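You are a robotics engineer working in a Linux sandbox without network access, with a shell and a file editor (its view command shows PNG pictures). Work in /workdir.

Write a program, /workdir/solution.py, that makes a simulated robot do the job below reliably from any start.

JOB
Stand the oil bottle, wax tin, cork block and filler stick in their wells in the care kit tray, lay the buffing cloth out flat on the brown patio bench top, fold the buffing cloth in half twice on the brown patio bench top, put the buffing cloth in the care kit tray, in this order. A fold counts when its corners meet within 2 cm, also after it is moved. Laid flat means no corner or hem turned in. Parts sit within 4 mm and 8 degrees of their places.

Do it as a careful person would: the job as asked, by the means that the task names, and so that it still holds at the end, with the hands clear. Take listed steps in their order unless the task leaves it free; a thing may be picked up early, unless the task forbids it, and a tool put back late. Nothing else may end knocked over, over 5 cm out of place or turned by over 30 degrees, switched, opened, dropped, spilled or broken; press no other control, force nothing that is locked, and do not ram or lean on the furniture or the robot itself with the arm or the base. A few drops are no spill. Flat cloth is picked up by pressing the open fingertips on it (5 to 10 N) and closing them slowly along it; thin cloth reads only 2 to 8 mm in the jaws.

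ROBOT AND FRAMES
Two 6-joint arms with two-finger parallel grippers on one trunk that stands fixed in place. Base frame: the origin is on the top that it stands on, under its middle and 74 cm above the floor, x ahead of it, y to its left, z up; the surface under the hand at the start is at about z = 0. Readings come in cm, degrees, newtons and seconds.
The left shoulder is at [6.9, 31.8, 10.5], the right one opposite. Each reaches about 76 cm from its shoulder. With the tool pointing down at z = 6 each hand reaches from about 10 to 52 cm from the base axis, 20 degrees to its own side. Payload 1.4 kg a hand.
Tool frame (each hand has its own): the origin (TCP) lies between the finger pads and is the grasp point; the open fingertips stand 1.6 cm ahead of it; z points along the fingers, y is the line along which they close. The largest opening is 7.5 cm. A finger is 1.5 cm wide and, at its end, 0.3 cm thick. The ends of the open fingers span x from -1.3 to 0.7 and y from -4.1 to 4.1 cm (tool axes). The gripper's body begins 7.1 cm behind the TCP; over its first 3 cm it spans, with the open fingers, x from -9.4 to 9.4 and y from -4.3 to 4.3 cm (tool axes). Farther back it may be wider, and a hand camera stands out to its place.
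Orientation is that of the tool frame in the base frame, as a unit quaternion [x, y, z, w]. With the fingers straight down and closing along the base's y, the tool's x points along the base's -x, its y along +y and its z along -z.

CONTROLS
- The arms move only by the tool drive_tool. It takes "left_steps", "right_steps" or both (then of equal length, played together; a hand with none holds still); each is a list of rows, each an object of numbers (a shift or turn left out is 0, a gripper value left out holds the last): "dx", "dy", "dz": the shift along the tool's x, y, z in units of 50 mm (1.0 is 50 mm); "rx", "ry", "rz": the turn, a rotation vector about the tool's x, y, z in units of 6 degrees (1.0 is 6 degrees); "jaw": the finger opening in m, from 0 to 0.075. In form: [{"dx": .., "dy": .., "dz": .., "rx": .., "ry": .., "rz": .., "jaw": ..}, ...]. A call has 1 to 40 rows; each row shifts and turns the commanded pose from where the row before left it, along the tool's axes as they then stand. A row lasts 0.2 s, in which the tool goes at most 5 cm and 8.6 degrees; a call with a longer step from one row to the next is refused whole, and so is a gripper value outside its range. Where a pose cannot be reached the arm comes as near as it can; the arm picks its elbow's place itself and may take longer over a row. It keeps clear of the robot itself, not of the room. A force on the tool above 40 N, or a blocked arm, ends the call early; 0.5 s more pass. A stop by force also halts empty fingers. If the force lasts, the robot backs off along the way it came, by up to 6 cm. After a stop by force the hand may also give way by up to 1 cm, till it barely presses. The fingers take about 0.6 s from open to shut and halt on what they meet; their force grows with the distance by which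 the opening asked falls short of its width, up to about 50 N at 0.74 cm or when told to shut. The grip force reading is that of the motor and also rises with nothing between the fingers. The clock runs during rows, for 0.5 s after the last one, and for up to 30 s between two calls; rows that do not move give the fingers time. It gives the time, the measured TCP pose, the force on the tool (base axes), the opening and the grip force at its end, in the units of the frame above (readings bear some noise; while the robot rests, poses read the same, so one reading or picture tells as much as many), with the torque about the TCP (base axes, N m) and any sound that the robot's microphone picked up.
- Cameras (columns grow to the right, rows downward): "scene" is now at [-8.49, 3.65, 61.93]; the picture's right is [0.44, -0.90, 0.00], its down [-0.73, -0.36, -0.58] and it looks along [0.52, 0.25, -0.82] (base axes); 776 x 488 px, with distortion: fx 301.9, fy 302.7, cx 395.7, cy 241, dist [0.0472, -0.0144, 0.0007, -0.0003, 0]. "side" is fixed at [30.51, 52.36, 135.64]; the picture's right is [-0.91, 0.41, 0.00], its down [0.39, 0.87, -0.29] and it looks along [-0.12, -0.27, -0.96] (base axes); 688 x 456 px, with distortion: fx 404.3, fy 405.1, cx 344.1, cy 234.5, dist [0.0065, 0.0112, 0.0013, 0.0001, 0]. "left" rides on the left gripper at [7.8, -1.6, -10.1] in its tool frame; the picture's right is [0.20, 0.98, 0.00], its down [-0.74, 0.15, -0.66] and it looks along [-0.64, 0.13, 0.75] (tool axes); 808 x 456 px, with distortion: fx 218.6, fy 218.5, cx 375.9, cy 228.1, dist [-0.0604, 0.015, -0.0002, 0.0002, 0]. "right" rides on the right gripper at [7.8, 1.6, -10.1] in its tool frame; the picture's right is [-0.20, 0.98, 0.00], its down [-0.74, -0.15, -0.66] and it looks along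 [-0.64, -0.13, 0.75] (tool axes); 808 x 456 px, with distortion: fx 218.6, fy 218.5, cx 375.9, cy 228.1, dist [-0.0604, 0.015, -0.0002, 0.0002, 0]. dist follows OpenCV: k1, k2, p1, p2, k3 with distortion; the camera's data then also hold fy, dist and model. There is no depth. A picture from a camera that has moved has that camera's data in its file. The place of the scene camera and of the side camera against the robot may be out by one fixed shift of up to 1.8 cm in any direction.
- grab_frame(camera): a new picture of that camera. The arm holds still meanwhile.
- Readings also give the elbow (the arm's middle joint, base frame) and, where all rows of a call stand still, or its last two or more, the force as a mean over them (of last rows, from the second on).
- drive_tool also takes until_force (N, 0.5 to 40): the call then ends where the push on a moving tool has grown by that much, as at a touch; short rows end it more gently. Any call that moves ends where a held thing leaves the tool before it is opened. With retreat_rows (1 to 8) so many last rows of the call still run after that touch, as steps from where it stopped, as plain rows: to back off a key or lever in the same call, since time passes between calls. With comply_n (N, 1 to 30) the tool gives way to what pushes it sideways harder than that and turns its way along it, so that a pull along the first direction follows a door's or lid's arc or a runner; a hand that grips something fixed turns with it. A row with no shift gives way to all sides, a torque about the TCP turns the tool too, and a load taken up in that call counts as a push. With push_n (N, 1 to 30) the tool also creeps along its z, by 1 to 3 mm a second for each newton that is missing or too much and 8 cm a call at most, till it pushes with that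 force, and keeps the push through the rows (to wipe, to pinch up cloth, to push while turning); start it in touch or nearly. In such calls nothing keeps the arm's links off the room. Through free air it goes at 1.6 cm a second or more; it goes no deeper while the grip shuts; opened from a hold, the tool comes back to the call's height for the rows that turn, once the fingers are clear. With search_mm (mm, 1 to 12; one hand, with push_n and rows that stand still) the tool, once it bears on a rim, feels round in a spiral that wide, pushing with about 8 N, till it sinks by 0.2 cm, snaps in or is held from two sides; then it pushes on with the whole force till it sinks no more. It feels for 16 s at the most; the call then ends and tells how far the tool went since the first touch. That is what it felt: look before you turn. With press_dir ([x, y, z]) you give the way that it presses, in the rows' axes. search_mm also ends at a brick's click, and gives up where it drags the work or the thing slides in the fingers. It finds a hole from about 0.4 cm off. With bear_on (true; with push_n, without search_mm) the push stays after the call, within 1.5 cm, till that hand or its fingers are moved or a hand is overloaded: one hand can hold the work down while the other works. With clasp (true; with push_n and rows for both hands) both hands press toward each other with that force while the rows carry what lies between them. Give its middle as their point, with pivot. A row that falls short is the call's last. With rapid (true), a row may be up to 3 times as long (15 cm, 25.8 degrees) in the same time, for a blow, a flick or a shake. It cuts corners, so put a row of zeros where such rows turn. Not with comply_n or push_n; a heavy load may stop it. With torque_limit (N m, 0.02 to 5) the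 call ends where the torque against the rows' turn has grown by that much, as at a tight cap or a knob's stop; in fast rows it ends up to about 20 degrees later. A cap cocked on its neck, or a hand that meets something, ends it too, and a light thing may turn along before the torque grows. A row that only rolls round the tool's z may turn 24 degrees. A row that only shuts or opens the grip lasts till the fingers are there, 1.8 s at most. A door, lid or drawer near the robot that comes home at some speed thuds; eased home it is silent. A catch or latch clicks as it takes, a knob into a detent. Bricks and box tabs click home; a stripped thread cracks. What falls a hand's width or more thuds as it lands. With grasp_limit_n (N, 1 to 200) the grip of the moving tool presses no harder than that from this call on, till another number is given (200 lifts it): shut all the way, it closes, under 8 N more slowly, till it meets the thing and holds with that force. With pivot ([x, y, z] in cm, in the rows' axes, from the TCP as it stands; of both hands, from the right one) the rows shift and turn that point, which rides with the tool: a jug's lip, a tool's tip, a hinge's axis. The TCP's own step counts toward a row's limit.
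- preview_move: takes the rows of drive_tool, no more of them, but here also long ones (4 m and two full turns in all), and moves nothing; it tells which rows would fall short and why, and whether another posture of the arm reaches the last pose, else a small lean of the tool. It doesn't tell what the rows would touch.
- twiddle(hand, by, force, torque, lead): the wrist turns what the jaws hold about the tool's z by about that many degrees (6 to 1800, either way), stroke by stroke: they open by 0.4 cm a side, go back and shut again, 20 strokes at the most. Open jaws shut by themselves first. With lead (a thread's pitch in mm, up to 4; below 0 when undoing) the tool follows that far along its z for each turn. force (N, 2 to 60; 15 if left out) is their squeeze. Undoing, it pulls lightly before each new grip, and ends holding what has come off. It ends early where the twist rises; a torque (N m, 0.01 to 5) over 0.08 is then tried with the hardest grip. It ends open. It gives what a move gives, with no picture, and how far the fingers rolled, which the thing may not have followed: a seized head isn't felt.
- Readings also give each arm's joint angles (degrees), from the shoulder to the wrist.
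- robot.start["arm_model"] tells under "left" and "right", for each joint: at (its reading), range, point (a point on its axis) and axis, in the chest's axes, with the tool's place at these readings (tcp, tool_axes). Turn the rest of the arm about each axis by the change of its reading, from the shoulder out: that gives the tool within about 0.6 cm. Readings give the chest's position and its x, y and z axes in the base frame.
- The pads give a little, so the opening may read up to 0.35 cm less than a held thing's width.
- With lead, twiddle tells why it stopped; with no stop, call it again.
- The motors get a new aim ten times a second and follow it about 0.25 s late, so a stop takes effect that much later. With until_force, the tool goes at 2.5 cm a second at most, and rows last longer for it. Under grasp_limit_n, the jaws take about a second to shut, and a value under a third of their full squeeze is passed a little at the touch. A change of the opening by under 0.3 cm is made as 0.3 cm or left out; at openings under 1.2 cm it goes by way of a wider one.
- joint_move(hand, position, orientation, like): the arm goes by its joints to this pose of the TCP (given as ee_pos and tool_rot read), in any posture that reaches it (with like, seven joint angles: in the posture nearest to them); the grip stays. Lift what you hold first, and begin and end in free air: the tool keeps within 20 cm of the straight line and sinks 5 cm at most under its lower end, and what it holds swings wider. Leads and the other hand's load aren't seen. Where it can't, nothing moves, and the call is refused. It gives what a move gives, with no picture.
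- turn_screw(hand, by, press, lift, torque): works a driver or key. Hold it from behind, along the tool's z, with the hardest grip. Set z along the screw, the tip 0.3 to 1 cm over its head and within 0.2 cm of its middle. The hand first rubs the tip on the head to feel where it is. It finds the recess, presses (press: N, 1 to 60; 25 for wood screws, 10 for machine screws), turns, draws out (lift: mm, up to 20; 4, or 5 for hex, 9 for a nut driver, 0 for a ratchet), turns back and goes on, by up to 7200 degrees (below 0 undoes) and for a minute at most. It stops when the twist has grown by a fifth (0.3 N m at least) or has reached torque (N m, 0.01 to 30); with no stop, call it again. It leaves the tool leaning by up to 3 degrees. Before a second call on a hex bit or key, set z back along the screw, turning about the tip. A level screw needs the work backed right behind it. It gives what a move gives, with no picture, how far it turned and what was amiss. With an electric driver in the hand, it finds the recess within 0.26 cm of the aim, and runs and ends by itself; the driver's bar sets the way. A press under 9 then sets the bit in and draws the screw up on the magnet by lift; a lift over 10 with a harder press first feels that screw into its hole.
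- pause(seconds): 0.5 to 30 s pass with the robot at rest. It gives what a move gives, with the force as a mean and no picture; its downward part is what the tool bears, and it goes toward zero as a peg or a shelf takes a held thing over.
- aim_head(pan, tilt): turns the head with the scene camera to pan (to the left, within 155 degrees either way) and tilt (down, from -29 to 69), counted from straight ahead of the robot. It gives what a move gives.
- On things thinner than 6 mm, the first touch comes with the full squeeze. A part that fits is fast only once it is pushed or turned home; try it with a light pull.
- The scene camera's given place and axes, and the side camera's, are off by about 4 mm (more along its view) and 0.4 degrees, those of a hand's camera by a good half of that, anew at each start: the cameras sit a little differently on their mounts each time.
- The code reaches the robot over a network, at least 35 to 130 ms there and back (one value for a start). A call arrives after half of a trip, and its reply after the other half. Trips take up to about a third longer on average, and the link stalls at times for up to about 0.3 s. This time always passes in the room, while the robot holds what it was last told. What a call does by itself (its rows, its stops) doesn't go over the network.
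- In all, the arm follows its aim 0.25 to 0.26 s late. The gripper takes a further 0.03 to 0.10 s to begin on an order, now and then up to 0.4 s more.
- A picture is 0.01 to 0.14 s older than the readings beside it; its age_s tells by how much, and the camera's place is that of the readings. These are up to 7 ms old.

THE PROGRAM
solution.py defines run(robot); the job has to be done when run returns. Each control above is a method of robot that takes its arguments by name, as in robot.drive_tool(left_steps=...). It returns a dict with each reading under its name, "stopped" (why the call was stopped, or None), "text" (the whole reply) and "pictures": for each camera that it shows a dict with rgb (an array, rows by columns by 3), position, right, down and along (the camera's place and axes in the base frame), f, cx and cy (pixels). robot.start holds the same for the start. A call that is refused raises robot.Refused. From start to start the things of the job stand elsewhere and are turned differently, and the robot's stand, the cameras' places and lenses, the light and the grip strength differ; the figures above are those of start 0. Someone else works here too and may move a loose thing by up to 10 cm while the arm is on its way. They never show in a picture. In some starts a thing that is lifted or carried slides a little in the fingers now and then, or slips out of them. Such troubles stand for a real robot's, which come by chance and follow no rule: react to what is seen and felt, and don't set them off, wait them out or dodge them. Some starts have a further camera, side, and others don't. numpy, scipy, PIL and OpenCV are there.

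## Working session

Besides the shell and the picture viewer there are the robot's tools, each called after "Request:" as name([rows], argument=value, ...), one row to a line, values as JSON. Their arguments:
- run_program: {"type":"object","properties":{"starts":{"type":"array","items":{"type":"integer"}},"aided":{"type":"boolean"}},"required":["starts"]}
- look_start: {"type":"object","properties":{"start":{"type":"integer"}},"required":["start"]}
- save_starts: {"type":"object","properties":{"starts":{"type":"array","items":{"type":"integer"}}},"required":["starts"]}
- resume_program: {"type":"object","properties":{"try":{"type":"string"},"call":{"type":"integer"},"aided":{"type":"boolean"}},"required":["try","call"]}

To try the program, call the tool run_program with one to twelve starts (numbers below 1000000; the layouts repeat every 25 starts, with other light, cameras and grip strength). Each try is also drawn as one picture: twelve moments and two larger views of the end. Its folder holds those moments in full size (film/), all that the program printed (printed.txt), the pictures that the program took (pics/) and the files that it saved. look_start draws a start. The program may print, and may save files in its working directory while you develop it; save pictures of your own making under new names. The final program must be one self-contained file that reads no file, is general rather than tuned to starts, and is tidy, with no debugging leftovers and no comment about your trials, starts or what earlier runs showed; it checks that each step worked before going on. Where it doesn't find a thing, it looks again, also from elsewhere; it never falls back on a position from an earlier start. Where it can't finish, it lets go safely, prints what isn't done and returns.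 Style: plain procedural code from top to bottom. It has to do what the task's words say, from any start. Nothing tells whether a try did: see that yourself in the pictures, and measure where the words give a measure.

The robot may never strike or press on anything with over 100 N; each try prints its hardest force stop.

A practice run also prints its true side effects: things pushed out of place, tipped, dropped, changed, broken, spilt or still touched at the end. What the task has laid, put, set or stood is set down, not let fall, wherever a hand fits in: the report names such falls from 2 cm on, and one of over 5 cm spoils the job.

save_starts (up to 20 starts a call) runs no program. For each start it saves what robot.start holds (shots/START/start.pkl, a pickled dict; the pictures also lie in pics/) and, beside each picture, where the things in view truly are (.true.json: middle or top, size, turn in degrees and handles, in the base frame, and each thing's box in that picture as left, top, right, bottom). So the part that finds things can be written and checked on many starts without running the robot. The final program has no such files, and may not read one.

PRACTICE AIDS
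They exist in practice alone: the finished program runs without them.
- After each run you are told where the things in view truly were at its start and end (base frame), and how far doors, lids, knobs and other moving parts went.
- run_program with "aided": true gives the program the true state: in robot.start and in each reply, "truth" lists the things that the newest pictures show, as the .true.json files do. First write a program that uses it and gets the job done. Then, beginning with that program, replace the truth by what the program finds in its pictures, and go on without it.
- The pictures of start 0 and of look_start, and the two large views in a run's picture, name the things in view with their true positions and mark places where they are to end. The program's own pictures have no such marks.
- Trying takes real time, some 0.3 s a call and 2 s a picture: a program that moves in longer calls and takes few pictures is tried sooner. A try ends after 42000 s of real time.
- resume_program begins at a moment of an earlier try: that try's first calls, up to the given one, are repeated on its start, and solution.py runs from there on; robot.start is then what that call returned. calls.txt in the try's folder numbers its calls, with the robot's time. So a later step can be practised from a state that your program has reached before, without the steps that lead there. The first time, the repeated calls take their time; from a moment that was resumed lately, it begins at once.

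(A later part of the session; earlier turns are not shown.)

View /workdir/dev/m1.png

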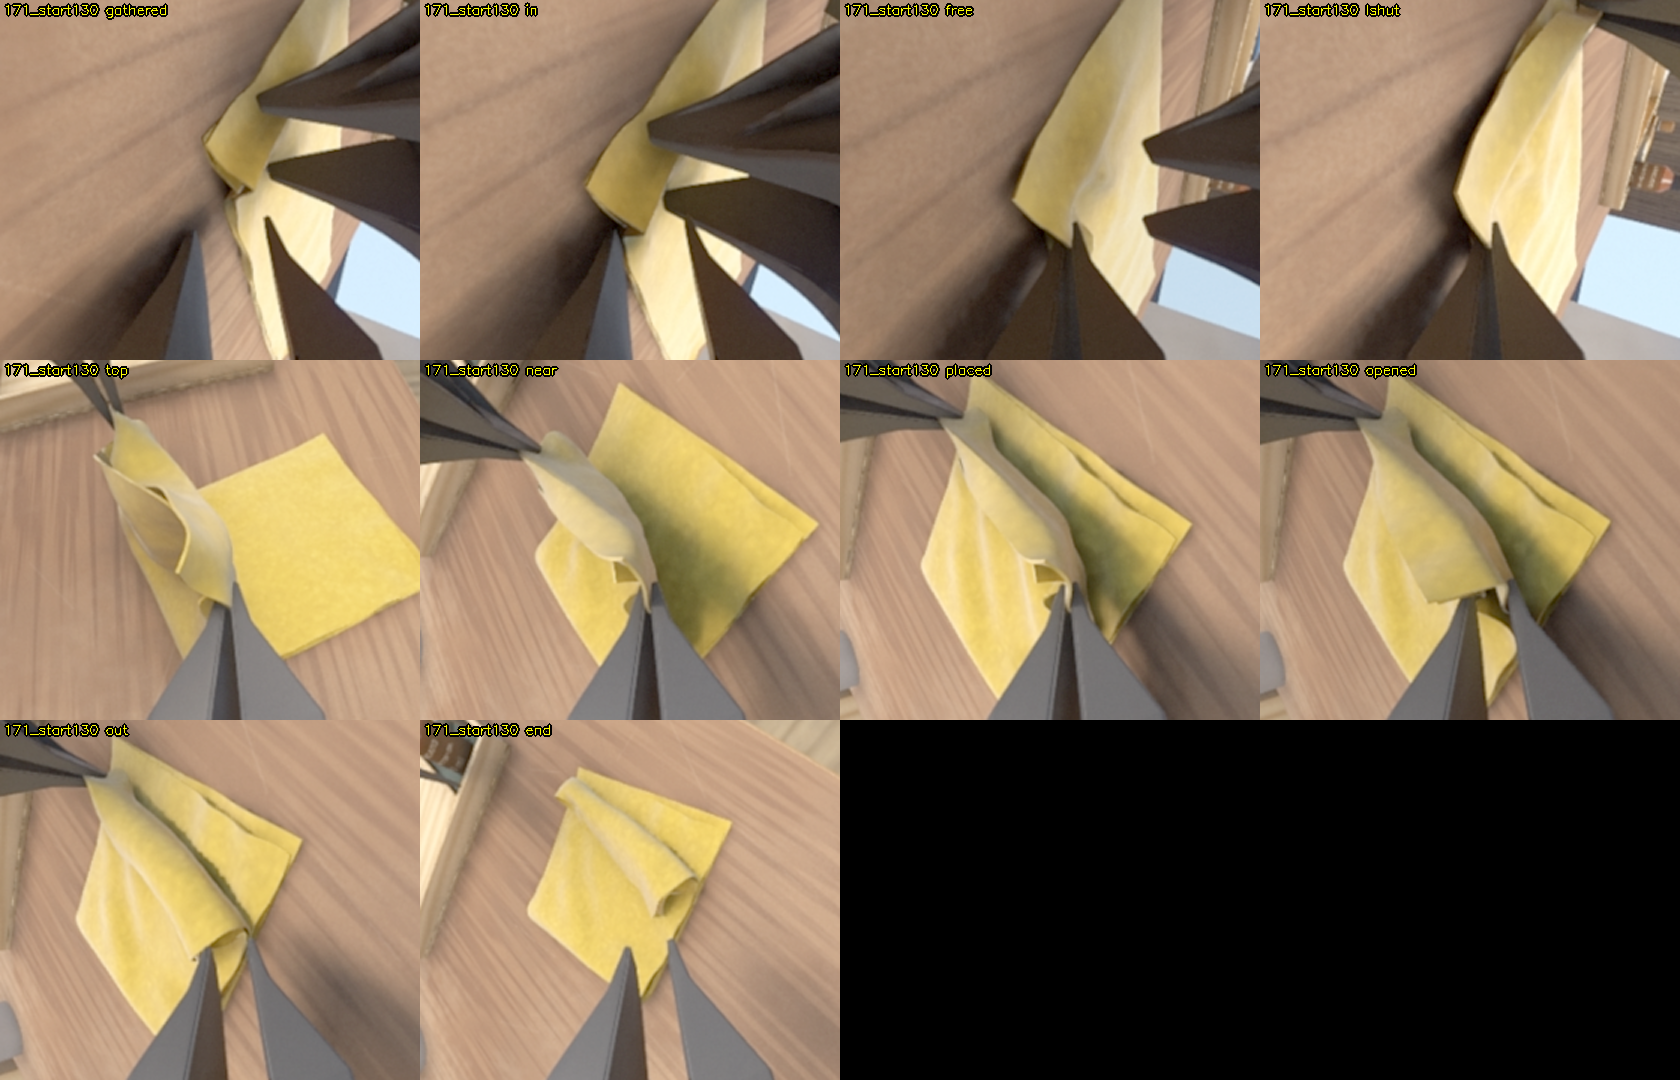

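```bash
cd /workdir/dev; wc -l src/*.py; cat x_n2.py; cat dbg.py
```

```text
    73 src/00_head.py
   247 src/10_geometry.py
    83 src/20_hand.py
   157 src/30_tray.py
   276 src/40_motion.py
   115 src/50_looking.py
   172 src/60_part_sight.py
    91 src/62_parts.py
   223 src/64_stand.py
   147 src/70_cloth.py
   162 src/72_pinch.py
   199 src/74_flatten.py
   236 src/76_fold.py
    19 src/90_run.py
  2200 total
import sys; sys.path.insert(0,'/workdir/dev')
from dbg import *
from x_r1 import ease
from x_f1 import turn
import x_s1
def face(angle,dip,roll=0,skew=16):
    return rot(at_height(roll*direction(angle),0))@rot(at_height((90-dip)*direction(angle-90),0))@attitude(angle-90)@rot_y(-skew)
def wrist_pose(job,hand,tip,wrist):
    return true_pose(job,hand,np.r_[least_squares(lambda arm:tip_of(true_pose(job,hand,np.r_[arm,wrist]))-tip,job.q[hand][:3]).x,wrist])
def find_corner(job,hand,guess,outward,z=.3):
    view=look(job,hand,'corner'); yellow=cloth_hue(view); corner=np.array(guess,float); counts=[]
    for reach,(a,b) in itertools.product((2.8,1.2),(outward,outward[::-1])):
        points=np.c_[corner-np.arange(1,6.1,.4)[:,None]*b,np.full(13,z)]
        found,pixels=hem_pixels(view,yellow,points,np.tile(at_height(a,0),(13,1)),reach); counts.append(int(found.sum()))
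        if found.sum()>2: corner+=a*np.median((on_plane(view,pixels,z)[:,:2]-corner)@a)
    log('  corner',hand,corner,[round((corner-guess)@a,2) for a in outward],counts); return corner
def strip_frame(shape):
    fold,hems,angle=facing_side(shape,110); X,n=direction(angle-90),direction(angle); c=four_sides(shape).corners
    pick=lambda a,b:c[np.argmax(c@(a*X+b*n))]-.25*(a*X+b*n)
    return angle,X,n,{'left':(pick(-1,1),pick(1,1)),'right':(pick(-1,-1),pick(1,-1))}
def reporter(job,angle):
    C=corners(job); X=direction(angle-90); R2=np.c_[at_height(X,0),at_height(direction(angle),0),UP]
    o=np.argsort(-C[:,:2]@X); o=[*sorted(o[:2],key=lambda k:C[k,2]),*sorted(o[2:],key=lambda k:-C[k,2])]
    def rep(tag,cams=('right',)):
        for cam in cams: look(job,cam,tag)
        C=corners(job)[o]; t=tip_of(tool(job,'right'))
        log(tag.ljust(8),'B',C[0],'rel',*((C[1:]-C[0])@R2).round(1),'MAX %.1f'%max(norm(a-b) for a in C for b in C),'| held-tip',*((C[2:]-t)@R2).round(1),'z %.1f'%t[2],'w',[width(job,h) for h in HANDS],'' if 'buffing cloth' in job.robot.seen else 'STALE')
    return rep
def save(job):
    pickle.dump(SimpleNamespace(**{k:v for k,v in vars(job).items() if k not in('robot','reading','trace','hook')}),open(f'job_{job.robot.calls}.pkl','wb')); log('call',job.robot.calls)
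def grip(job,shape,g,rep):
    angle,X,n,E=strip_frame(shape); line=angle-180; a,b=g('a',3.9),g('b',1.6); dip=g('dip',33); op=g('op',3.); opA=g('opA',6.)
    arch={"left":tip_pose(at_height(E['right'][0]+a*X+g('d',4.)*n,0),attitude(line,g('pA',38)))}
    hem=E['right'][0]+(a+g('e',-.3))*X
    def low(inset,z,opening,dip=dip,back=0): A=face(angle,dip); return nearest_pose(job,'right',at_height(hem+inset*n-back*X,z)+opening/2*A[:,1],A,job.q['right'])
    travel(job,{'right':low(-2.5,4,op),'left':above(arch['left'],3)},{'right':op,'left':opA}); note(job,job.robot.pause(seconds=.5))
    for h in HANDS: core.aim_by_cloth(job,h,shape); tag(job,'side')
    come_to(job,{'right':low(-2.5,g('z',.35),op)})
    press(job,arch,{'left':g('FA',10.)}); rep('pressed',HANDS)
    set_jaws(job,{'left':[opA-g('gA',2.)]},grasp_limit_n=200); rep('gathered',HANDS)
    i1,i2,H=g('i1',1.4),g('i2',1.6),g('zc',1.4)
    follow(job,joint_paths(job,{'right':[low(i,g('z',.35),op) for i in (-.5,i1)]},.8),apart=-3); rep('in')
    S=np.linspace(0,1,5)[1:]
    follow(job,{'right':[must_reach(job,'right',low(i1+(i2-i1)*s,.4+(H-.4)*s,op*(1-s),dip-4*s)) for s in S]},{'right':[max(op*(1-s),1.3) for s in S]},apart=-3); rep('lifted')
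    set_jaws(job,{'right':[0]},grasp_limit_n=g('lim',200)); rep('shut')
    follow(job,{'left':[must_reach(job,'left',above(arch['left'],z)) for z in (.1,.1,.1,.1,.5,1.2,2.2,3.2,4,4)]},forces={'left':np.r_[.7,.45,.2,[0]*7]*g('FA',10.)},apart=-3); rep('free')
    spots={"left":tip_pose(at_height(E['left'][0]+b*X-g('inL',1.5)*n,0),attitude(line,g('pL',16)))}
    follow(job,joint_paths(job,{'left':[nudge(spots['left'],(*-3*n,3.5,0,0,0))]}),{'left':g('opL',4.4)},apart=-1.5)
    note(job,job.robot.pause(seconds=.5)); c=find_corner(job,'left',E['left'][0],(n,-X)); spots={"left":tip_pose(at_height(c+b*X-g('inL',1.5)*n,0),attitude(line,g('pL',16)))}
    press(job,spots,{'left':g('FL',12.)}); rep('lpress',HANDS)
    set_jaws(job,{'left':[1.2]},grasp_limit_n=200); bear_down(job,spots,{'left':3.},(),(2,1,1)); set_jaws(job,{'left':[0]}); rep('lshut',HANDS)
def flip(job,shape,g,rep):
    angle,X,n,E=strip_frame(shape); a=g('over',4.2); first={h:tip_of(tool(job,h))[:2] for h in HANDS}
    last={'left':E['left'][1]-3.6*X-g('inL',1.5)*n,'right':E['right'][1]-a*X+g('i2',1.6)*n}; H=g('H',10.5); w0=job.q['right'][3:].copy()
    def move(stops):
        routes={h:[] for h in HANDS}
        for s,z,t in stops:
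            tips={h:at_height(first[h]+s*(last[h]-first[h]),z-(h=='left')*g('lowL',1.)) for h in HANDS}
            routes['left'].append(nearest_pose(job,'left',tips['left'],attitude(angle-180,g('pL',16)+s*18),job.q['left']))
            routes['right'].append(wrist_pose(job,'right',tips['right'],w0+t*(np.array([-5,g('q4',42),-114])-w0)+(0,g('bulge',12)*4*t*(1-t),0)))
        follow(job,joint_paths(job,routes,2),apart=-1.5)
    move([(.02,4.5,.05),(.12,.74*H,.25),(.3,.96*H,.5),(.5,H,.65)]); rep('top',('right','scene'))
    def aim():
        last['right']=find_corner(job,'right',E['right'][1],(X,-n))-a*X+g('i2',1.6)*n
        last['left']=find_corner(job,'left',E['left'][1],(X,n))-g('overL',2.5)*X-g('inL',1.5)*n
    aim(); move([(.7,.9*H,.8),(.86,.66*H,.95)]); note(job,job.robot.pause(seconds=.5)); aim(); rep('near',HANDS)
    move([(1,g('zp',2.4),1)]); rep('placed',('right','scene','left'))
def release(job,shape,g,rep):
    angle,X,n,E=strip_frame(shape)
    set_jaws(job,{'right':[g('ro',1.6)]}); rep('opened'); p=tool(job,'right')
    follow(job,joint_paths(job,{'right':[wrist_pose(job,'right',tip_of(p)+at_height(-3.5*n,1.5),job.q['right'][3:])]},1.)); rep('out')
    set_jaws(job,{'left':[4.]}); rep('lopen',('left',))
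    carry(job,{h:[tip_of(tool(job,h))+(0,s,5),tip_of(tool(job,h))+(-3,4*s,9)] for h,s in zip(HANDS,(1,-1))},step=2); rep('end',HANDS)
@guarded
def run(robot,box):
    v=variant(); g=lambda k,d:getattr(v,k,d); job=resume(robot,box,v.run,v.call)
    shape=see_cloth(job); job.hook('fold',shape); shape=turn(job,shape,g('to',100),(37.,-21.)); rep=reporter(job,strip_frame(shape)[0])
    grip(job,shape,g,rep)
    if min(width(job,h) for h in HANDS)<.1: return
    flip(job,shape,g,rep); release(job,shape,g,rep)
    shape=see_cloth(job); job.hook('fold',shape)
    if g('stow',0): x_s1.stow2(job,g,180.)
"""dev helpers: truth, logging"""
import os,sys,pickle,time,core
from core import *
np.set_printoptions(precision=2,suppress=True,linewidth=200)
def start_no(): return int(os.getcwd().split('start')[-1])
LOGF=None
def log(*a):
    global LOGF
    if LOGF is None: LOGF=open('log.txt','w')
    print(*a,file=LOGF,flush=True)
class Spy:
    """wraps robot: remembers truth, keeps pictures"""
    def __init__(s,robot): s.r=robot; s.start=robot.start; s.Refused=robot.Refused; s.truth={t['name']:t for t in robot.start.get('truth') or []}; s.n=0; s.pics=[]; s.calls=0; s.t0=time.time(); s.cmd={h:read_pose(robot.start,h) for h in HANDS}; s.moves=[]
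    def __getattr__(s,name):
        f=getattr(s.r,name)
        def g(**kw):
            r=f(**kw); s.calls+=1
            if name=='drive_tool':
                for h in HANDS:
                    if h+'_steps' not in kw: continue
                    Q=[]
                    for w in kw[h+'_steps']:
                        s.cmd[h]=compose(s.cmd[h],(5*np.array([w.get(k,0) for k in('dx','dy','dz')]),rot(6*np.array([w.get(k,0) for k in('rx','ry','rz')])))); Q.append(inverse(h,s.cmd[h]))
                    if r['stopped']: s.cmd[h]=read_pose(r,h)
                    s.moves.append((h,Q,inverse(h,read_pose(r,h)),r['stopped'],s.calls))
            if name=='grab_frame':
                s.n+=1; s.truth.update({t['name']:t for t in r.get('truth') or []}); s.seen=[t['name'] for t in r.get('truth') or []]
            elif r.get('stopped'): log('STOPPED',name,r['stopped'][:170])
            elif name=='drive_tool' and 'out of reach' in r['text']: log('SHORT',[l for l in r['text'].splitlines() if 'out of reach' in l],[np.round(r[h+'_ee_pos']).tolist() for h in HANDS],[np.round(r[h+'_joint angles']).tolist() for h in HANDS])
            return r
        return g
_look=core.look
def look(job,camera,tag=''):
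    v=_look(job,camera); v.cam=camera; v.tag=tag; v.truth=dict(job.robot.truth); v.reading={k:x for k,x in job.reading.items() if k not in('pictures','text','truth','arm_model')}; v.arms={h:job.q[h].copy() for h in HANDS}
    w=SimpleNamespace(**vars(v)); os.makedirs('v',exist_ok=True); w.file=f'v/{len(job.robot.pics):03d}.png'; cv2.imwrite(w.file,v.rgb,[cv2.IMWRITE_PNG_COMPRESSION,1]); w.rgb=None; w.hidden=np.packbits(v.hidden); w.call=job.robot.calls
    job.robot.pics.append(w); return v
core.look=look
def dump(job):
    job.trace=job.hook=None
    pickle.dump((SimpleNamespace(**{k:v for k,v in vars(job).items() if k!='robot'}),job.robot.pics),open('views.pkl','wb'))
def load(run,keep=None):
    job,V=pickle.load(open(f'/workdir/runs/{run}/views.pkl','rb')); V=[v for v in V if not keep or keep(v)]; job.trace=print
    for v in V:
        v.rgb=cv2.imread(f'/workdir/runs/{run}/{v.file}') if hasattr(v,'file') else cv2.imdecode(v.png,1); v.hidden=np.unpackbits(v.hidden)[:v.rgb[:,:,0].size].reshape(v.rgb.shape[:2])>0
    return job,V
def keep(job,name): pickle.dump(SimpleNamespace(**{k:v for k,v in vars(job).items() if k not in('robot','reading','trace','hook')}),open(f'job_{name}.pkl','wb')); log('KEEP',name,'calls',job.robot.calls,'t',job.reading['time'])
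def restore(robot,run,name):
    job=pickle.load(open(f'/workdir/runs/{run}/job_{name}.pkl','rb')); job.robot=robot; job.trace=log; job.failed_spots=[]; job.hook=lambda name:cloth(job,'h '+name); note(job,robot.start); job.load=getattr(job,'load',dict.fromkeys(HANDS,np.zeros((0,3)))); return job
def miss(job,hand,pose):
    p,R=tool(job,hand); return p-pose[0],rotvec(R@pose[1].T)
def cloth(job,tag,cam='scene'):
    look(job,cam,tag); return truth_log(job,tag)
def truth_log(job,tag):
    t=job.robot.truth['buffing cloth']; C=np.array(t['own_corners'])
    log('CLOTH',tag,'' if 'buffing cloth' in job.robot.seen else 'STALE',C.tolist(),t['lies_open'],'t',job.reading['time'],'calls',job.robot.calls)
    return C
def tag(job,name): job.robot.pics[-1].tag=name
def spread(C): return round(max(norm(a[:2]-b[:2]) for a in C for b in C),1)
def wrap_fn(name,after=None,before=None):
    f=getattr(core,name)
    def g(*a,**k):
        if before: before(*a,**k)
        r=f(*a,**k)
        if after: after(r,*a,**k)
        return r
    setattr(core,name,g); globals()[name]=g
def _take(job,shape,spots,**k):
    [v for v in job.robot.pics if v.cam=='scene'][-1].spots=spots
wrap_fn('take',before=_take)
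def _pinched(r,job,spots,*a,**k):
    for h,p in spots.items(): log('  pinch',h,tip_of(p)[:2].round(1),'yaw',round(heading(p[1][:,1])-90),'tilt',round(math.degrees(math.acos(-p[1][2,2]))),'off',(tip_of(tool(job,h))-tip_of(p)).round(1),'w',width(job,h))
wrap_fn('pinch',_pinched)
def _pressed(r,job,spots,force,*a,**k):
    log('  press',force,*[((tip_of(tool(job,h))-tip_of(p)).round(1),job.reading[h+'_force']) for h,p in spots.items()])
wrap_fn('press',_pressed)
def true_parts(job,seated=True):
    for part in PARTS:
        job.places[part.name]=compose(job.tray,(at_height(part.seat,.6),np.eye(3)))

def parts_from_truth(job):
    for part in PARTS:
        for n,t in job.robot.truth.items():
            if n.endswith(part.name): job.places[part.name]=(at_height(t['centre'],t['foot_top_z'][0]),rot_z(t['yaw']+90))
def state(job,name):
    shape=see_cloth(job); t=job.robot.truth['buffing cloth']['lies_open']; tag(job,f'{name} {t} {shape.cover:.2f}'); C=truth_log(job,name)
    if shape.cover>.7 or name[0]!='s':
        q=four_sides(shape); log('  quad',q.corners.round(1).tolist(),'sides',q.sides.round(1),'gaps',q.gaps.round(1)); shape.quad=q
    if name[0]!='s':
        D=np.linalg.norm(C[:,None]-C,axis=-1); log('  pairs',np.sort(D[np.triu_indices(4,1)]).round(1))
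    return shape,t
def guarded(f):
    def run(robot):
        import traceback
        box=[]
        try: f(Spy(robot),box)
        except Exception as e: log('FAILED',traceback.format_exc()[-900:])
        finally:
            if box: dump(box[0])
    return run
def end_job(robot,run):
    job=pickle.load(open(f'/workdir/runs/{run}/views.pkl','rb'))[0]; job.robot=robot; job.trace=log; note(job,robot.start); return job
def corners(job): return np.array(job.robot.truth['buffing cloth']['own_corners'])
def closeup(job,hand,point,tag,yaw=None,z=7):
    yaw=bearing(hand,point) if yaw is None else yaw
    p=at_height(np.array(point[:2])-3*direction(yaw),z)
    travel(job,{hand:nearest_pose(job,hand,p,attitude(yaw,10),job.q[hand])},{hand:7.5}); note(job,job.robot.pause(seconds=.5)); look(job,hand,tag); return truth_log(job,tag)
def dist(job,tag,cam='scene'):
    C=cloth(job,tag,cam); log('  d01 d12 d23 d30 d02 d13',[float(round(norm(C[i]-C[j]),1)) for i,j in ((0,1),(1,2),(2,3),(3,0),(0,2),(1,3))]); return C
def take_at(job,pts,yaws=None):
    spots={h:pinch_pose(job,h,np.array(p[:2]),(yaws or {}).get(h,0)) for h,p in pts.items()}
    travel(job,{h:above(p,4) for h,p in spots.items()},dict.fromkeys(spots,4)); pinch(job,spots); return spots
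def rapid(job,hands,offsets):
    rows={}
    for h in hands:
        base=job.command[h]; poses=[base]+[(base[0]+np.array(o[:3],float),rot(np.array(o[3:6] if len(o)>3 else (0,0,0),float))@base[1]) for o in offsets]
        rows[h]=[row_between(a,b) for a,b in zip(poses,poses[1:])]; job.command[h]=poses[-1]
    drive(job,rows,rapid=True)
def jshake(job,hands,dqs):
    rows={}
    for h in hands:
        q=inverse(h,job.command[h]); poses=[job.command[h]]+[forward(h,q+np.array(d,float)) for d in dqs]
        rows[h]=[row_between(a,b) for a,b in zip(poses,poses[1:])]; job.command[h]=poses[-1]
    t=job.reading['time']; drive(job,rows,rapid=True); log('  shake took',round(job.reading['time']-t,1),len(dqs),[l for l in job.reading['text'].split('\n') if 'reach' in l or 'stop' in l])
def variant():
    import fcntl
    with open('/workdir/dev/queue.txt','r+') as f:
        fcntl.flock(f,fcntl.LOCK_EX); L=f.read().splitlines(); f.seek(0); f.truncate(); f.write('\n'.join(L[1:]))
    log('VARIANT',L[0]); return SimpleNamespace(**eval('dict(%s)'%L[0]))
def flat108(robot,box):
    job=restore(robot,'042_start108','parts'); box.append(job)
    travel(job,{h:above(rest_pose(job,h),1) for h in HANDS})
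    return job,state(job,'s5')[0]
def pairs(job,tag,cam='scene',P=((0,1),(3,2))):
    look(job,cam,tag); C=corners(job); log('PAIRS',tag,*[(C[j]-C[i]).round(1) for i,j in P],'z',C[:,2],'tips',*[tip_of(tool(job,h)).round(1) for h in HANDS],'w',[width(job,h) for h in HANDS],'' if 'buffing cloth' in job.robot.seen else 'STALE'); return C
def move_tips(job,routes,axes,step=2.5): carry(job,routes,axes,step)
def half108(robot,box,run='052_start108'):
    job=end_job(robot,run); box.append(job); job.hook=lambda n:None
    job.command={h:read_pose(robot.start,h) for h in HANDS}
    for k in range(2): travel(job,{h:above(rest_pose(job,h),1-k) for h in HANDS})
    return job,state(job,'f1')[0]
LIMIT=[1200]
def hooks(job):
    job.trace=log; count=itertools.count()
    def hook(name,shape=None):
        if shape is None: look(job,'scene')
        t=job.robot.truth['buffing cloth']; C=np.array(t['own_corners']); D=np.sort(np.linalg.norm(C[:,None]-C,axis=-1)[np.triu_indices(4,1)]).round(1); k=next(count)
        s=f"@{k} {name} call {job.robot.calls} t {job.reading['time']:.0f} open {t['lies_open']}"+('' if 'buffing cloth' in job.robot.seen else ' STALE')
        if shape is not None:
            s+=f' cover {shape.cover:.2f}'
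            if name!='flat' or shape.cover>.8: q=four_sides(shape); s+=f' sides {q.sides.round(1)} gaps {q.gaps.round(1)}'+(f' shear {q.shear:.1f}' if shape.cover>.8 else '')
            pickle.dump(SimpleNamespace(**{k:v for k,v in vars(job).items() if k not in('robot','reading','trace','hook')}),open(f'job_{job.robot.calls}.pkl','wb'))
        if name!='flat': s+=f' pairs {D} w {[width(job,h) for h in HANDS]}'
        if name=='flat' and job.reading['time']>LIMIT[0]: log(s); raise KeyError('time')
        log(s); log('   C',C.tolist()); [v for v in job.robot.pics if v.cam=='scene'][-1].tag=f"{name}{k} {t['lies_open']}"
    job.hook=hook
def resume(robot,box,run,call):
    job=pickle.load(open(f'/workdir/runs/{run}/job_{call}.pkl','rb')); job.robot=robot; job.aim=getattr(job,'aim',dict.fromkeys(HANDS,np.zeros(3))); job.on_cloth=True; job.edge=getattr(job,'edge',job.tray[0][0]+29.5); note(job,robot.start); box.append(job); hooks(job); return job
```

```bash
cd /workdir/dev; cat src/76_fold.py; cat x_s1.py
```

```text
# --------------------------------------------------------------------------- folding and stowing the cloth


def facing_side(shape, angle):
    """The middle of a four-sided shape's side that faces most nearly a heading, that of the side opposite, and
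    the heading which the first one faces."""
    corners = four_sides(shape).corners
    middles = (corners + np.roll(corners, -1, 0)) / 2
    side = np.argmax([unit(middles[k] - middles[k - 2]) @ direction(angle) for k in range(4)])
    return middles[side], middles[side - 2], heading(middles[side] - middles[side - 2])


def centre_on(job, shape, spots, line, opening):
    """Hover over poses on a line across the cloth; gives them shifted to where it reaches equally far on both sides."""
    hover(job, shape, spots, opening)
    centred = {}
    for hand, (position, axes) in spots.items():
        left, right = cloth_reach(job, hand, line)
        across = at_height(direction(line + 90), 0)
        shift = (tip_of(tool(job, hand)) - tip_of(spots[hand])) @ across + (left - right) / 2
        job.trace("  centre", hand, round(left, 1), round(right, 1), round(shift, 1))
        centred[hand] = position + across * shift * (abs(shift) < 1.2 and abs(left + right - CLOTH_SIDE) < 2), axes
    job.hook("centred")
    return centred


def take_loops(job, spots):
    """Gather both layers of the halved cloth into a loop in each hand.

    That takes wide jaws, pressed hard. At the open side it takes two goes, with the left hand holding up the ridge between them.
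    """
    left, right = ({hand: spots[hand]} for hand in HANDS)
    press(job, spots, dict.fromkeys(HANDS, 20.0))
    shut_along(job, spots, 20.0, 3.0)
    follow(job, {hand: [must_reach(job, hand, above(pose, z)) for z in (0.1, 0.3, 0.5, 0.6, 0.6)] for hand, pose in spots.items()})
    shut_along(job, {"left": above(left["left"], 0.5)}, 0.0, 0)
    follow(job, {"right": [must_reach(job, "right", above(right["right"], z)) for z in (0.1, 0.4, 1.0, 1.4)]})
    set_jaws(job, {"right": [WIDE_OPENING]})
    carry(job, {"left": [at_height(tip_of(left["left"]), LOOP_DEPTH)]}, step=1)
    pinch(job, right, 20.0, 1.6)


def check_halves(job, line):
    """The cloth has to slope down from the fingers equally far on both sides of a line."""
    note(job, job.robot.pause(seconds=0.5))
    reach = np.array([cloth_reach(job, hand, line) for hand in HANDS])
    job.trace("  tent", reach.round(1).tolist())
    job.hook("tent")
    if np.abs(reach[:, 0] - reach[:, 1]).max() > 1.9:
        raise Trouble("the cloth isn't held by its middle")


def drape(job, spots, line, lane, leans, sag=0.0):
    """Lift the cloth by the line between two pinches till its halves hang together beyond the bench's edge, and draw it in.

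    The tools lean to the right, by the second of the leans at the edge; the right hand keeps lower by sag.
    """
    first, apart = tip_of(spots["left"])[:2], norm((tip_of(spots["left"]) - tip_of(spots["right"]))[:2])
    start, edge, (lean, steep) = np.array([46.0, lane]), job.edge, leans

    def move(stops):
        routes = {hand: [] for hand in HANDS}
        for (point, z, share, tilt), hand in itertools.product(stops, HANDS):
            angle = line + share * (-89 - line)
            leaning = rot(at_height(tilt * direction(angle), 0))
            tip = at_height(point, z) + (hand == "right") * (at_height((apart + 0.3 + 0.7 * share) * direction(angle), 0) - sag * leaning[:, 2])
            routes[hand].append(nearest_pose(job, hand, tip, leaning @ rot_z(angle - line) @ spots[hand][1], job.q[hand]))
        follow(job, joint_paths(job, routes, 2), apart=-1.5)

    if not all(holds_cloth(job, hand) for hand in HANDS):
        raise Trouble("the fingers don't get hold of the cloth's middle")
    move([(first, 7 + sag / 2, 0, 0)])
    check_halves(job, line)
    move([(first + way * (start - first), z, share, share * lean) for way, z, share in ((0, 11, 0.2), (0.1, 15, 0.5), (0.3, 19, 0.8), (1, 20, 1))])
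    move([((edge + 1.5, lane), 20, 1, steep)])
    note(job, job.robot.pause(seconds=1))
    job.hook("hang")
    move([((x, lane), z, 1, tilt) for x, z, tilt in ((edge + 1.5, 11, steep), (edge - 4, 10, steep), (edge - 21, 9, lean), (29, 4.5 + sag / 2, lean))])
    set_jaws(job, dict.fromkeys(HANDS, [PINCH_OPENING]))
    carry(job, {hand: [tip_of(tool(job, hand)) + (0, side, 5), tip_of(tool(job, hand)) + (3, 4 * side, 9)]
                for hand, side in zip(HANDS, (1, -1))}, step=2)


def see_fold(job, length, excess=2.2, gap=2.5):
    """Look at the folded cloth, which has to be a rectangle of that length, without layers that stand out."""
    shape = see_cloth(job)
    job.hook("fold", shape)
    quad = four_sides(shape)
    off = np.sort(quad.sides) - (FOLDED_SIDE, FOLDED_SIDE, length, length)
    if off.min() < -3 or off.max() > excess or quad.gaps.max() > gap:
        raise Trouble("the fold has come out askew")
    return shape


def fold_once(job, shape):
    """Fold the flat cloth by the middles of its side hems; the fold ends up towards the robot."""
    for _ in range(4):
        left, right, angle = facing_side(shape, 90)
        line = angle - 180
        spots = {"left": pinch_pose(job, "left", left + 1.6 * direction(line), line),
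                 "right": pinch_pose(job, "right", right - 1.6 * direction(line), angle)}
        if all(spots.values()):
            break
        way = np.array([job.edge - 24, left_lane(job) - 15]) - shape.middle
        slide(job, shape.middle, shape.middle + way + unit(way), -wrap(angle, 90),
              {hand: 9 * unit(way) + side * 9 * direction(angle) for hand, side in zip(HANDS, (1, -1))}, 0, 4.0)
        shape = see_cloth(job)
        job.hook("moved", shape)
    else:
        raise Trouble("the cloth is out of reach")
    spots = centre_on(job, shape, spots, line, RIDGE_OPENING)
    # Bearing down draws the far-stretched left arm back a little.
    spots["left"] = nudge(spots["left"], (0.45, 0, 0, 0, 0, 0))
    pinch(job, spots)
    drape(job, spots, line, left_lane(job), (30, 30))
    return see_fold(job, CLOTH_SIDE + 0.7)


def slide(job, start, goal, turn, touches, opening, force):
    """Press fingertips on the cloth at these offsets from a point, and slide that to a goal with a turn.

    The hands draw apart a little on the way, which keeps the cloth taut.
    """
    def pose(hand, yaw, pitch, share, z=0.1):
        point = start + share * (goal - start) + rot_z(share * turn)[:2, :2] @ touches[hand] * (1 + 0.12 * share ** 0.7)
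        axes = attitude(yaw + (share - 0.5) * turn)
        return nearest_pose(job, hand, at_height(point, z), rot(-pitch * rot_z(bearing(hand, point))[:, 1]) @ axes)

    def options(hand):
        for offset, pitch in itertools.product(range(-60, 61, 30), (0, 20)):
            yaw = bearing(hand, tip_of(pose(hand, 0, 0, 0.5))) + offset
            poses = [pose(hand, yaw, pitch, share) for share in (0, 0.5, 1)]
            twist = max(abs(wrap(yaw_of(p) - yaw - share * turn)) for p, share in zip(poses, (-0.5, 0, 0.5)))
            merit = min(3, clearance(job, hand, poses, opening + 1).min()) - twist / 8 - pitch / 60 - abs(offset) / 600
            yield SimpleNamespace(hand=hand, merit=merit, stance=(hand, yaw, pitch), joints=[must_reach(job, hand, p) for p in poses])

    def merit(choice):
        return sum(option.merit for option in choice) + min(
            4, *(arm_gap(job, {**job.q, **{option.hand: option.joints[k] for option in choice}}) for k in range(3)))

    stances = {option.hand: option.stance for option in max(itertools.product(*map(options, touches)), key=merit)}
    shares = eased(max(3, norm(goal - start) + 0.22 * abs(turn)) / 1.5 + 1)
    travel(job, {hand: pose(*stance, 0, 3.5) for hand, stance in stances.items()}, dict.fromkeys(stances, opening))
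    press(job, {hand: pose(*stance, 0) for hand, stance in stances.items()}, dict.fromkeys(stances, force))
    follow(job, {hand: [must_reach(job, hand, pose(*stance, share)) for share in shares] for hand, stance in stances.items()},
           forces=dict.fromkeys(stances, [force] * len(shares)))
    carry(job, {hand: [tip_of(tool(job, hand)) + 6 * UP] for hand in stances}, step=2)


def fold_again(job, shape):
    """Turn the halved cloth till both hands can get at its middle, and fold it there."""
    fold, hems, angle = facing_side(shape, 180)
    for _ in range(3):
        if abs(wrap(angle - 115)) < 7:
            break
        slide(job, (fold + hems) / 2, np.array([37.0, -21.0]), 1.05 * wrap(115 - angle),
              {hand: 3 * direction(angle) + 12 * direction(angle + side) for hand, side in zip(HANDS, (-90, 90))}, 0, 5.0)
        shape = see_fold(job, CLOTH_SIDE + 0.7)
        fold, hems, angle = facing_side(shape, 125)
    line = wrap(angle - 180)
    spots = {"left": tip_pose(at_height(fold + 1.4 * direction(line), 0), attitude(line, 30)),
             "right": tip_pose(at_height(hems - 2.0 * direction(line), 0.4), attitude(line, -39))}
    # Bearing down hard shifts the hands a little towards the robot.
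    spots = {hand: nudge(pose, (*0.25 * direction(line + 90), 0, 0, 0, 0)) for hand, pose in centre_on(job, shape, spots, line, WIDE_OPENING).items()}
    take_loops(job, spots)
    job.hook("shut")
    drape(job, spots, line, -13.0, (40, 60), LOOP_DEPTH)
    return see_fold(job, FOLDED_SIDE, 5.1, 3.0)


def fold_cloth(job):
    """Lay the cloth flat and fold it twice; a fold that goes wrong is begun again from the flat cloth."""
    job.edge, job.on_cloth = bench_edge(job), True
    for _ in range(5):
        shape = lay_flat(job)
        try:
            return fold_again(job, fold_once(job, shape))
        except Trouble as trouble:
            job.trace("TROUBLE", trouble)
            problem = trouble
            put_cloth_down(job)
    raise Trouble(problem)


def pinch_fold(job, hand, point, angle):
    """Pinch a fold that faces a heading: one finger stays put on the cloth while the other scoops the fold up."""
    def pose(opening, z=0.1):
        tip = point - (3.2 - opening / 2) * direction(angle)
        return nearest_pose(job, hand, at_height(tip, z + ground_level(job, at_height(tip, 0))), attitude(angle - 90))

    travel(job, {hand: pose(RIDGE_OPENING, 4)}, {hand: RIDGE_OPENING})
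    press(job, {hand: pose(RIDGE_OPENING, 0)}, {hand: 7.0})
    for _ in range(6):
        openings = np.linspace(width(job, hand), 1.3, 2 + int(max(0, width(job, hand) - 1.3) / 0.45))[1:]
        try:
            follow(job, {hand: [must_reach(job, hand, pose(opening)) for opening in openings]}, {hand: openings}, {hand: [7.0] * len(openings)})
            break
        except Trouble:
            pass
    shut_along(job, {hand: pose(0.6, 0)}, 5.0, 0, False)
    if not holds_cloth(job, hand):
        raise Trouble("the fingers don't get hold of the folded cloth")


def stow(job, shape):
    """Turn the folded cloth's last fold towards the tray, and draw it by that fold over the wall into the bay."""
    angle, problem = 180.0, "it doesn't stay in the bay"
    for _ in range(8):
        try:
            if shape is None:
                park(job)
                view = look_towards(job, job.tray[0] - (0, 10, 0))
                view.hidden = cv2.dilate(yellowness(view), np.ones((7, 7))) > 0.5
                follow_tray(job, view)
                shape = cloth_shape(job, view, 1.0) or see_cloth(job)
                job.hook("stow", shape)
            bay = compose(job.tray, (at_height(BAY_CENTRE, 0), np.eye(3)))
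            if np.all(np.abs(place_points(invert(bay), np.c_[shape.outline, np.zeros(len(shape.outline))])[:, :2]) < np.add(BAY_HALF, 0.3)):
                return
            fold, hems, angle = facing_side(shape, angle)
            x, y, _ = place_points(invert(bay), at_height(fold, 0))
            wall, shape = -TRAY_HALF[1], None
            turn = wrap(heading(bay[1][:, 1]) - angle)
            if y < wall and (abs(turn) > 15 or abs(x) > 4 or y > wall - 2.5):
                slide(job, (fold + hems) / 2, place_points(bay, (0, wall - 13, 0))[:2], 1.12 * turn, {"right": np.zeros(2)}, 7.5, 6.0)
                angle += turn
                continue
            pinch_fold(job, "left", fold, angle)
            route = [(x, y - 2, 3.5)] + [(0, along, 7) for along in (wall - 1, wall + 8, 5) if along > y] + [(0, 8, 3)]
            carry(job, {"left": place_points(bay, route)}, {"left": bay[1] @ DOWN}, 2)
            let_go(job, ["left"], 3.5)
        except Trouble as trouble:
            job.trace("TROUBLE", trouble)
            problem, shape = trouble, None
            let_go(job, [hand for hand in HANDS if tip_of(tool(job, hand))[2] < 10] or ["left"], 3.5)
    raise Trouble(problem)
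import sys; sys.path.insert(0,'/workdir/dev')
from dbg import *
import x_r1
def see_bay(job):
    park(job); view=look_towards(job,job.tray[0]-(0,10,0))
    shape=cloth_shape(job,view,.8,.78)
    view.hidden=cv2.dilate(yellowness(view),np.ones((7,7)))>.9
    follow_tray(job,view); job.hook('stow',shape)
    return shape,compose(job.tray,(at_height(BAY_CENTRE,0),np.eye(3)))
def line_up(job,angle=180.):
    for _ in range(4):
        shape,bay=see_bay(job); fold,hems,angle=facing_side(shape,angle)
        x,y,_=place_points(invert(bay),at_height(fold,0)); wall=-TRAY_HALF[1]; turn=wrap(heading(bay[1][:,1])-angle)
        log('  line',round(x,1),round(y-wall,1),round(turn))
        if abs(turn)<12 and abs(x)<3 and y<wall-4: return fold,angle,bay,shape
        slide(job,(fold+hems)/2,place_points(bay,(0,wall-15,0))[:2],1.12*turn,{'right':np.zeros(2)},7.5,6.); angle+=turn
def stow2(job,g,angle):
    fold,angle,bay,shape=line_up(job,angle); C0=corners(job); o=np.argsort(-C0[:,2]); log('order',o)
    def rep(tag):
        look(job,'left',tag); look(job,'scene',tag); C=corners(job)[o]
        log(tag.ljust(8),*(C-at_height(C.mean(0),0)).round(1),'max %.1f'%max(norm(a-b) for a in C for b in C),'tip',(tip_of(tool(job,'left'))-at_height(C.mean(0),0)).round(1),'w',width(job,'left'),'' if 'buffing cloth' in job.robot.seen else 'STALE')
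    op,lean=g('sop',6.),g('lean',7.)
    axes=rot(at_height(lean*direction(angle+90),0))@attitude(angle-90)
    tip=at_height(fold-(g('inner',4.6)-op/2)*direction(angle),op/2*math.sin(math.radians(lean)))
    spots={'left':nearest_pose(job,'left',tip,axes)}; log('  y axis',spots['left'][1][:,1],'z',spots['left'][1][:,2])
    hover(job,shape,spots,op); press(job,spots,{'left':g('sF',12.)}); rep('spress')
    set_jaws(job,{'left':[g('sg',1.5)]},grasp_limit_n=200); rep('sgather')
    bear_down(job,spots,{'left':3.},(),(2,1,1)); set_jaws(job,{'left':[0]},grasp_limit_n=g('slim',200)); rep('sshut')
    x,y,_=place_points(invert(bay),tip); wall=-TRAY_HALF[1]; H=g('H',6.); ax={'left':bay[1]@rot_x(-g('dlean',20))@DOWN}
    carry(job,{'left':place_points(bay,[(x,y-1,3.5),(0,wall-3,H),(0,wall,H)])},ax,2); rep('swall')
    carry(job,{'left':place_points(bay,[(0,wall+4,H),(0,wall+9,g('H2',3)),(0,4,2),(0,4.7,1.2)])},ax,2); rep('sin')
    let_go(job,['left'],g('so',4.5)); shape,bay=see_bay(job); rep('send')
@guarded
def run(robot,box):
    v=variant(); g=lambda k,d:getattr(v,k,d); job=resume(robot,box,v.run,v.call)
    if g('fold',0):
        shape=see_cloth(job); job.hook('fold',shape)
        spots,line,rep,o,R2,sag=x_r1.grip(job,shape,g)
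        core.check_halves=lambda job,line:(note(job,job.robot.pause(seconds=.5)),rep('tent'),log('reach',[np.round(cloth_reach(job,h,line),1) for h in HANDS]))
        drape(job,spots,line,-13.,(40,60),sag)
        shape=see_cloth(job); job.hook('fold',shape); C=corners(job)[o]; log('END nearTop->',*(C[1:]-C[0]).round(1))
    if g('stow',1): stow2(job,g,g('angle',180.))
```

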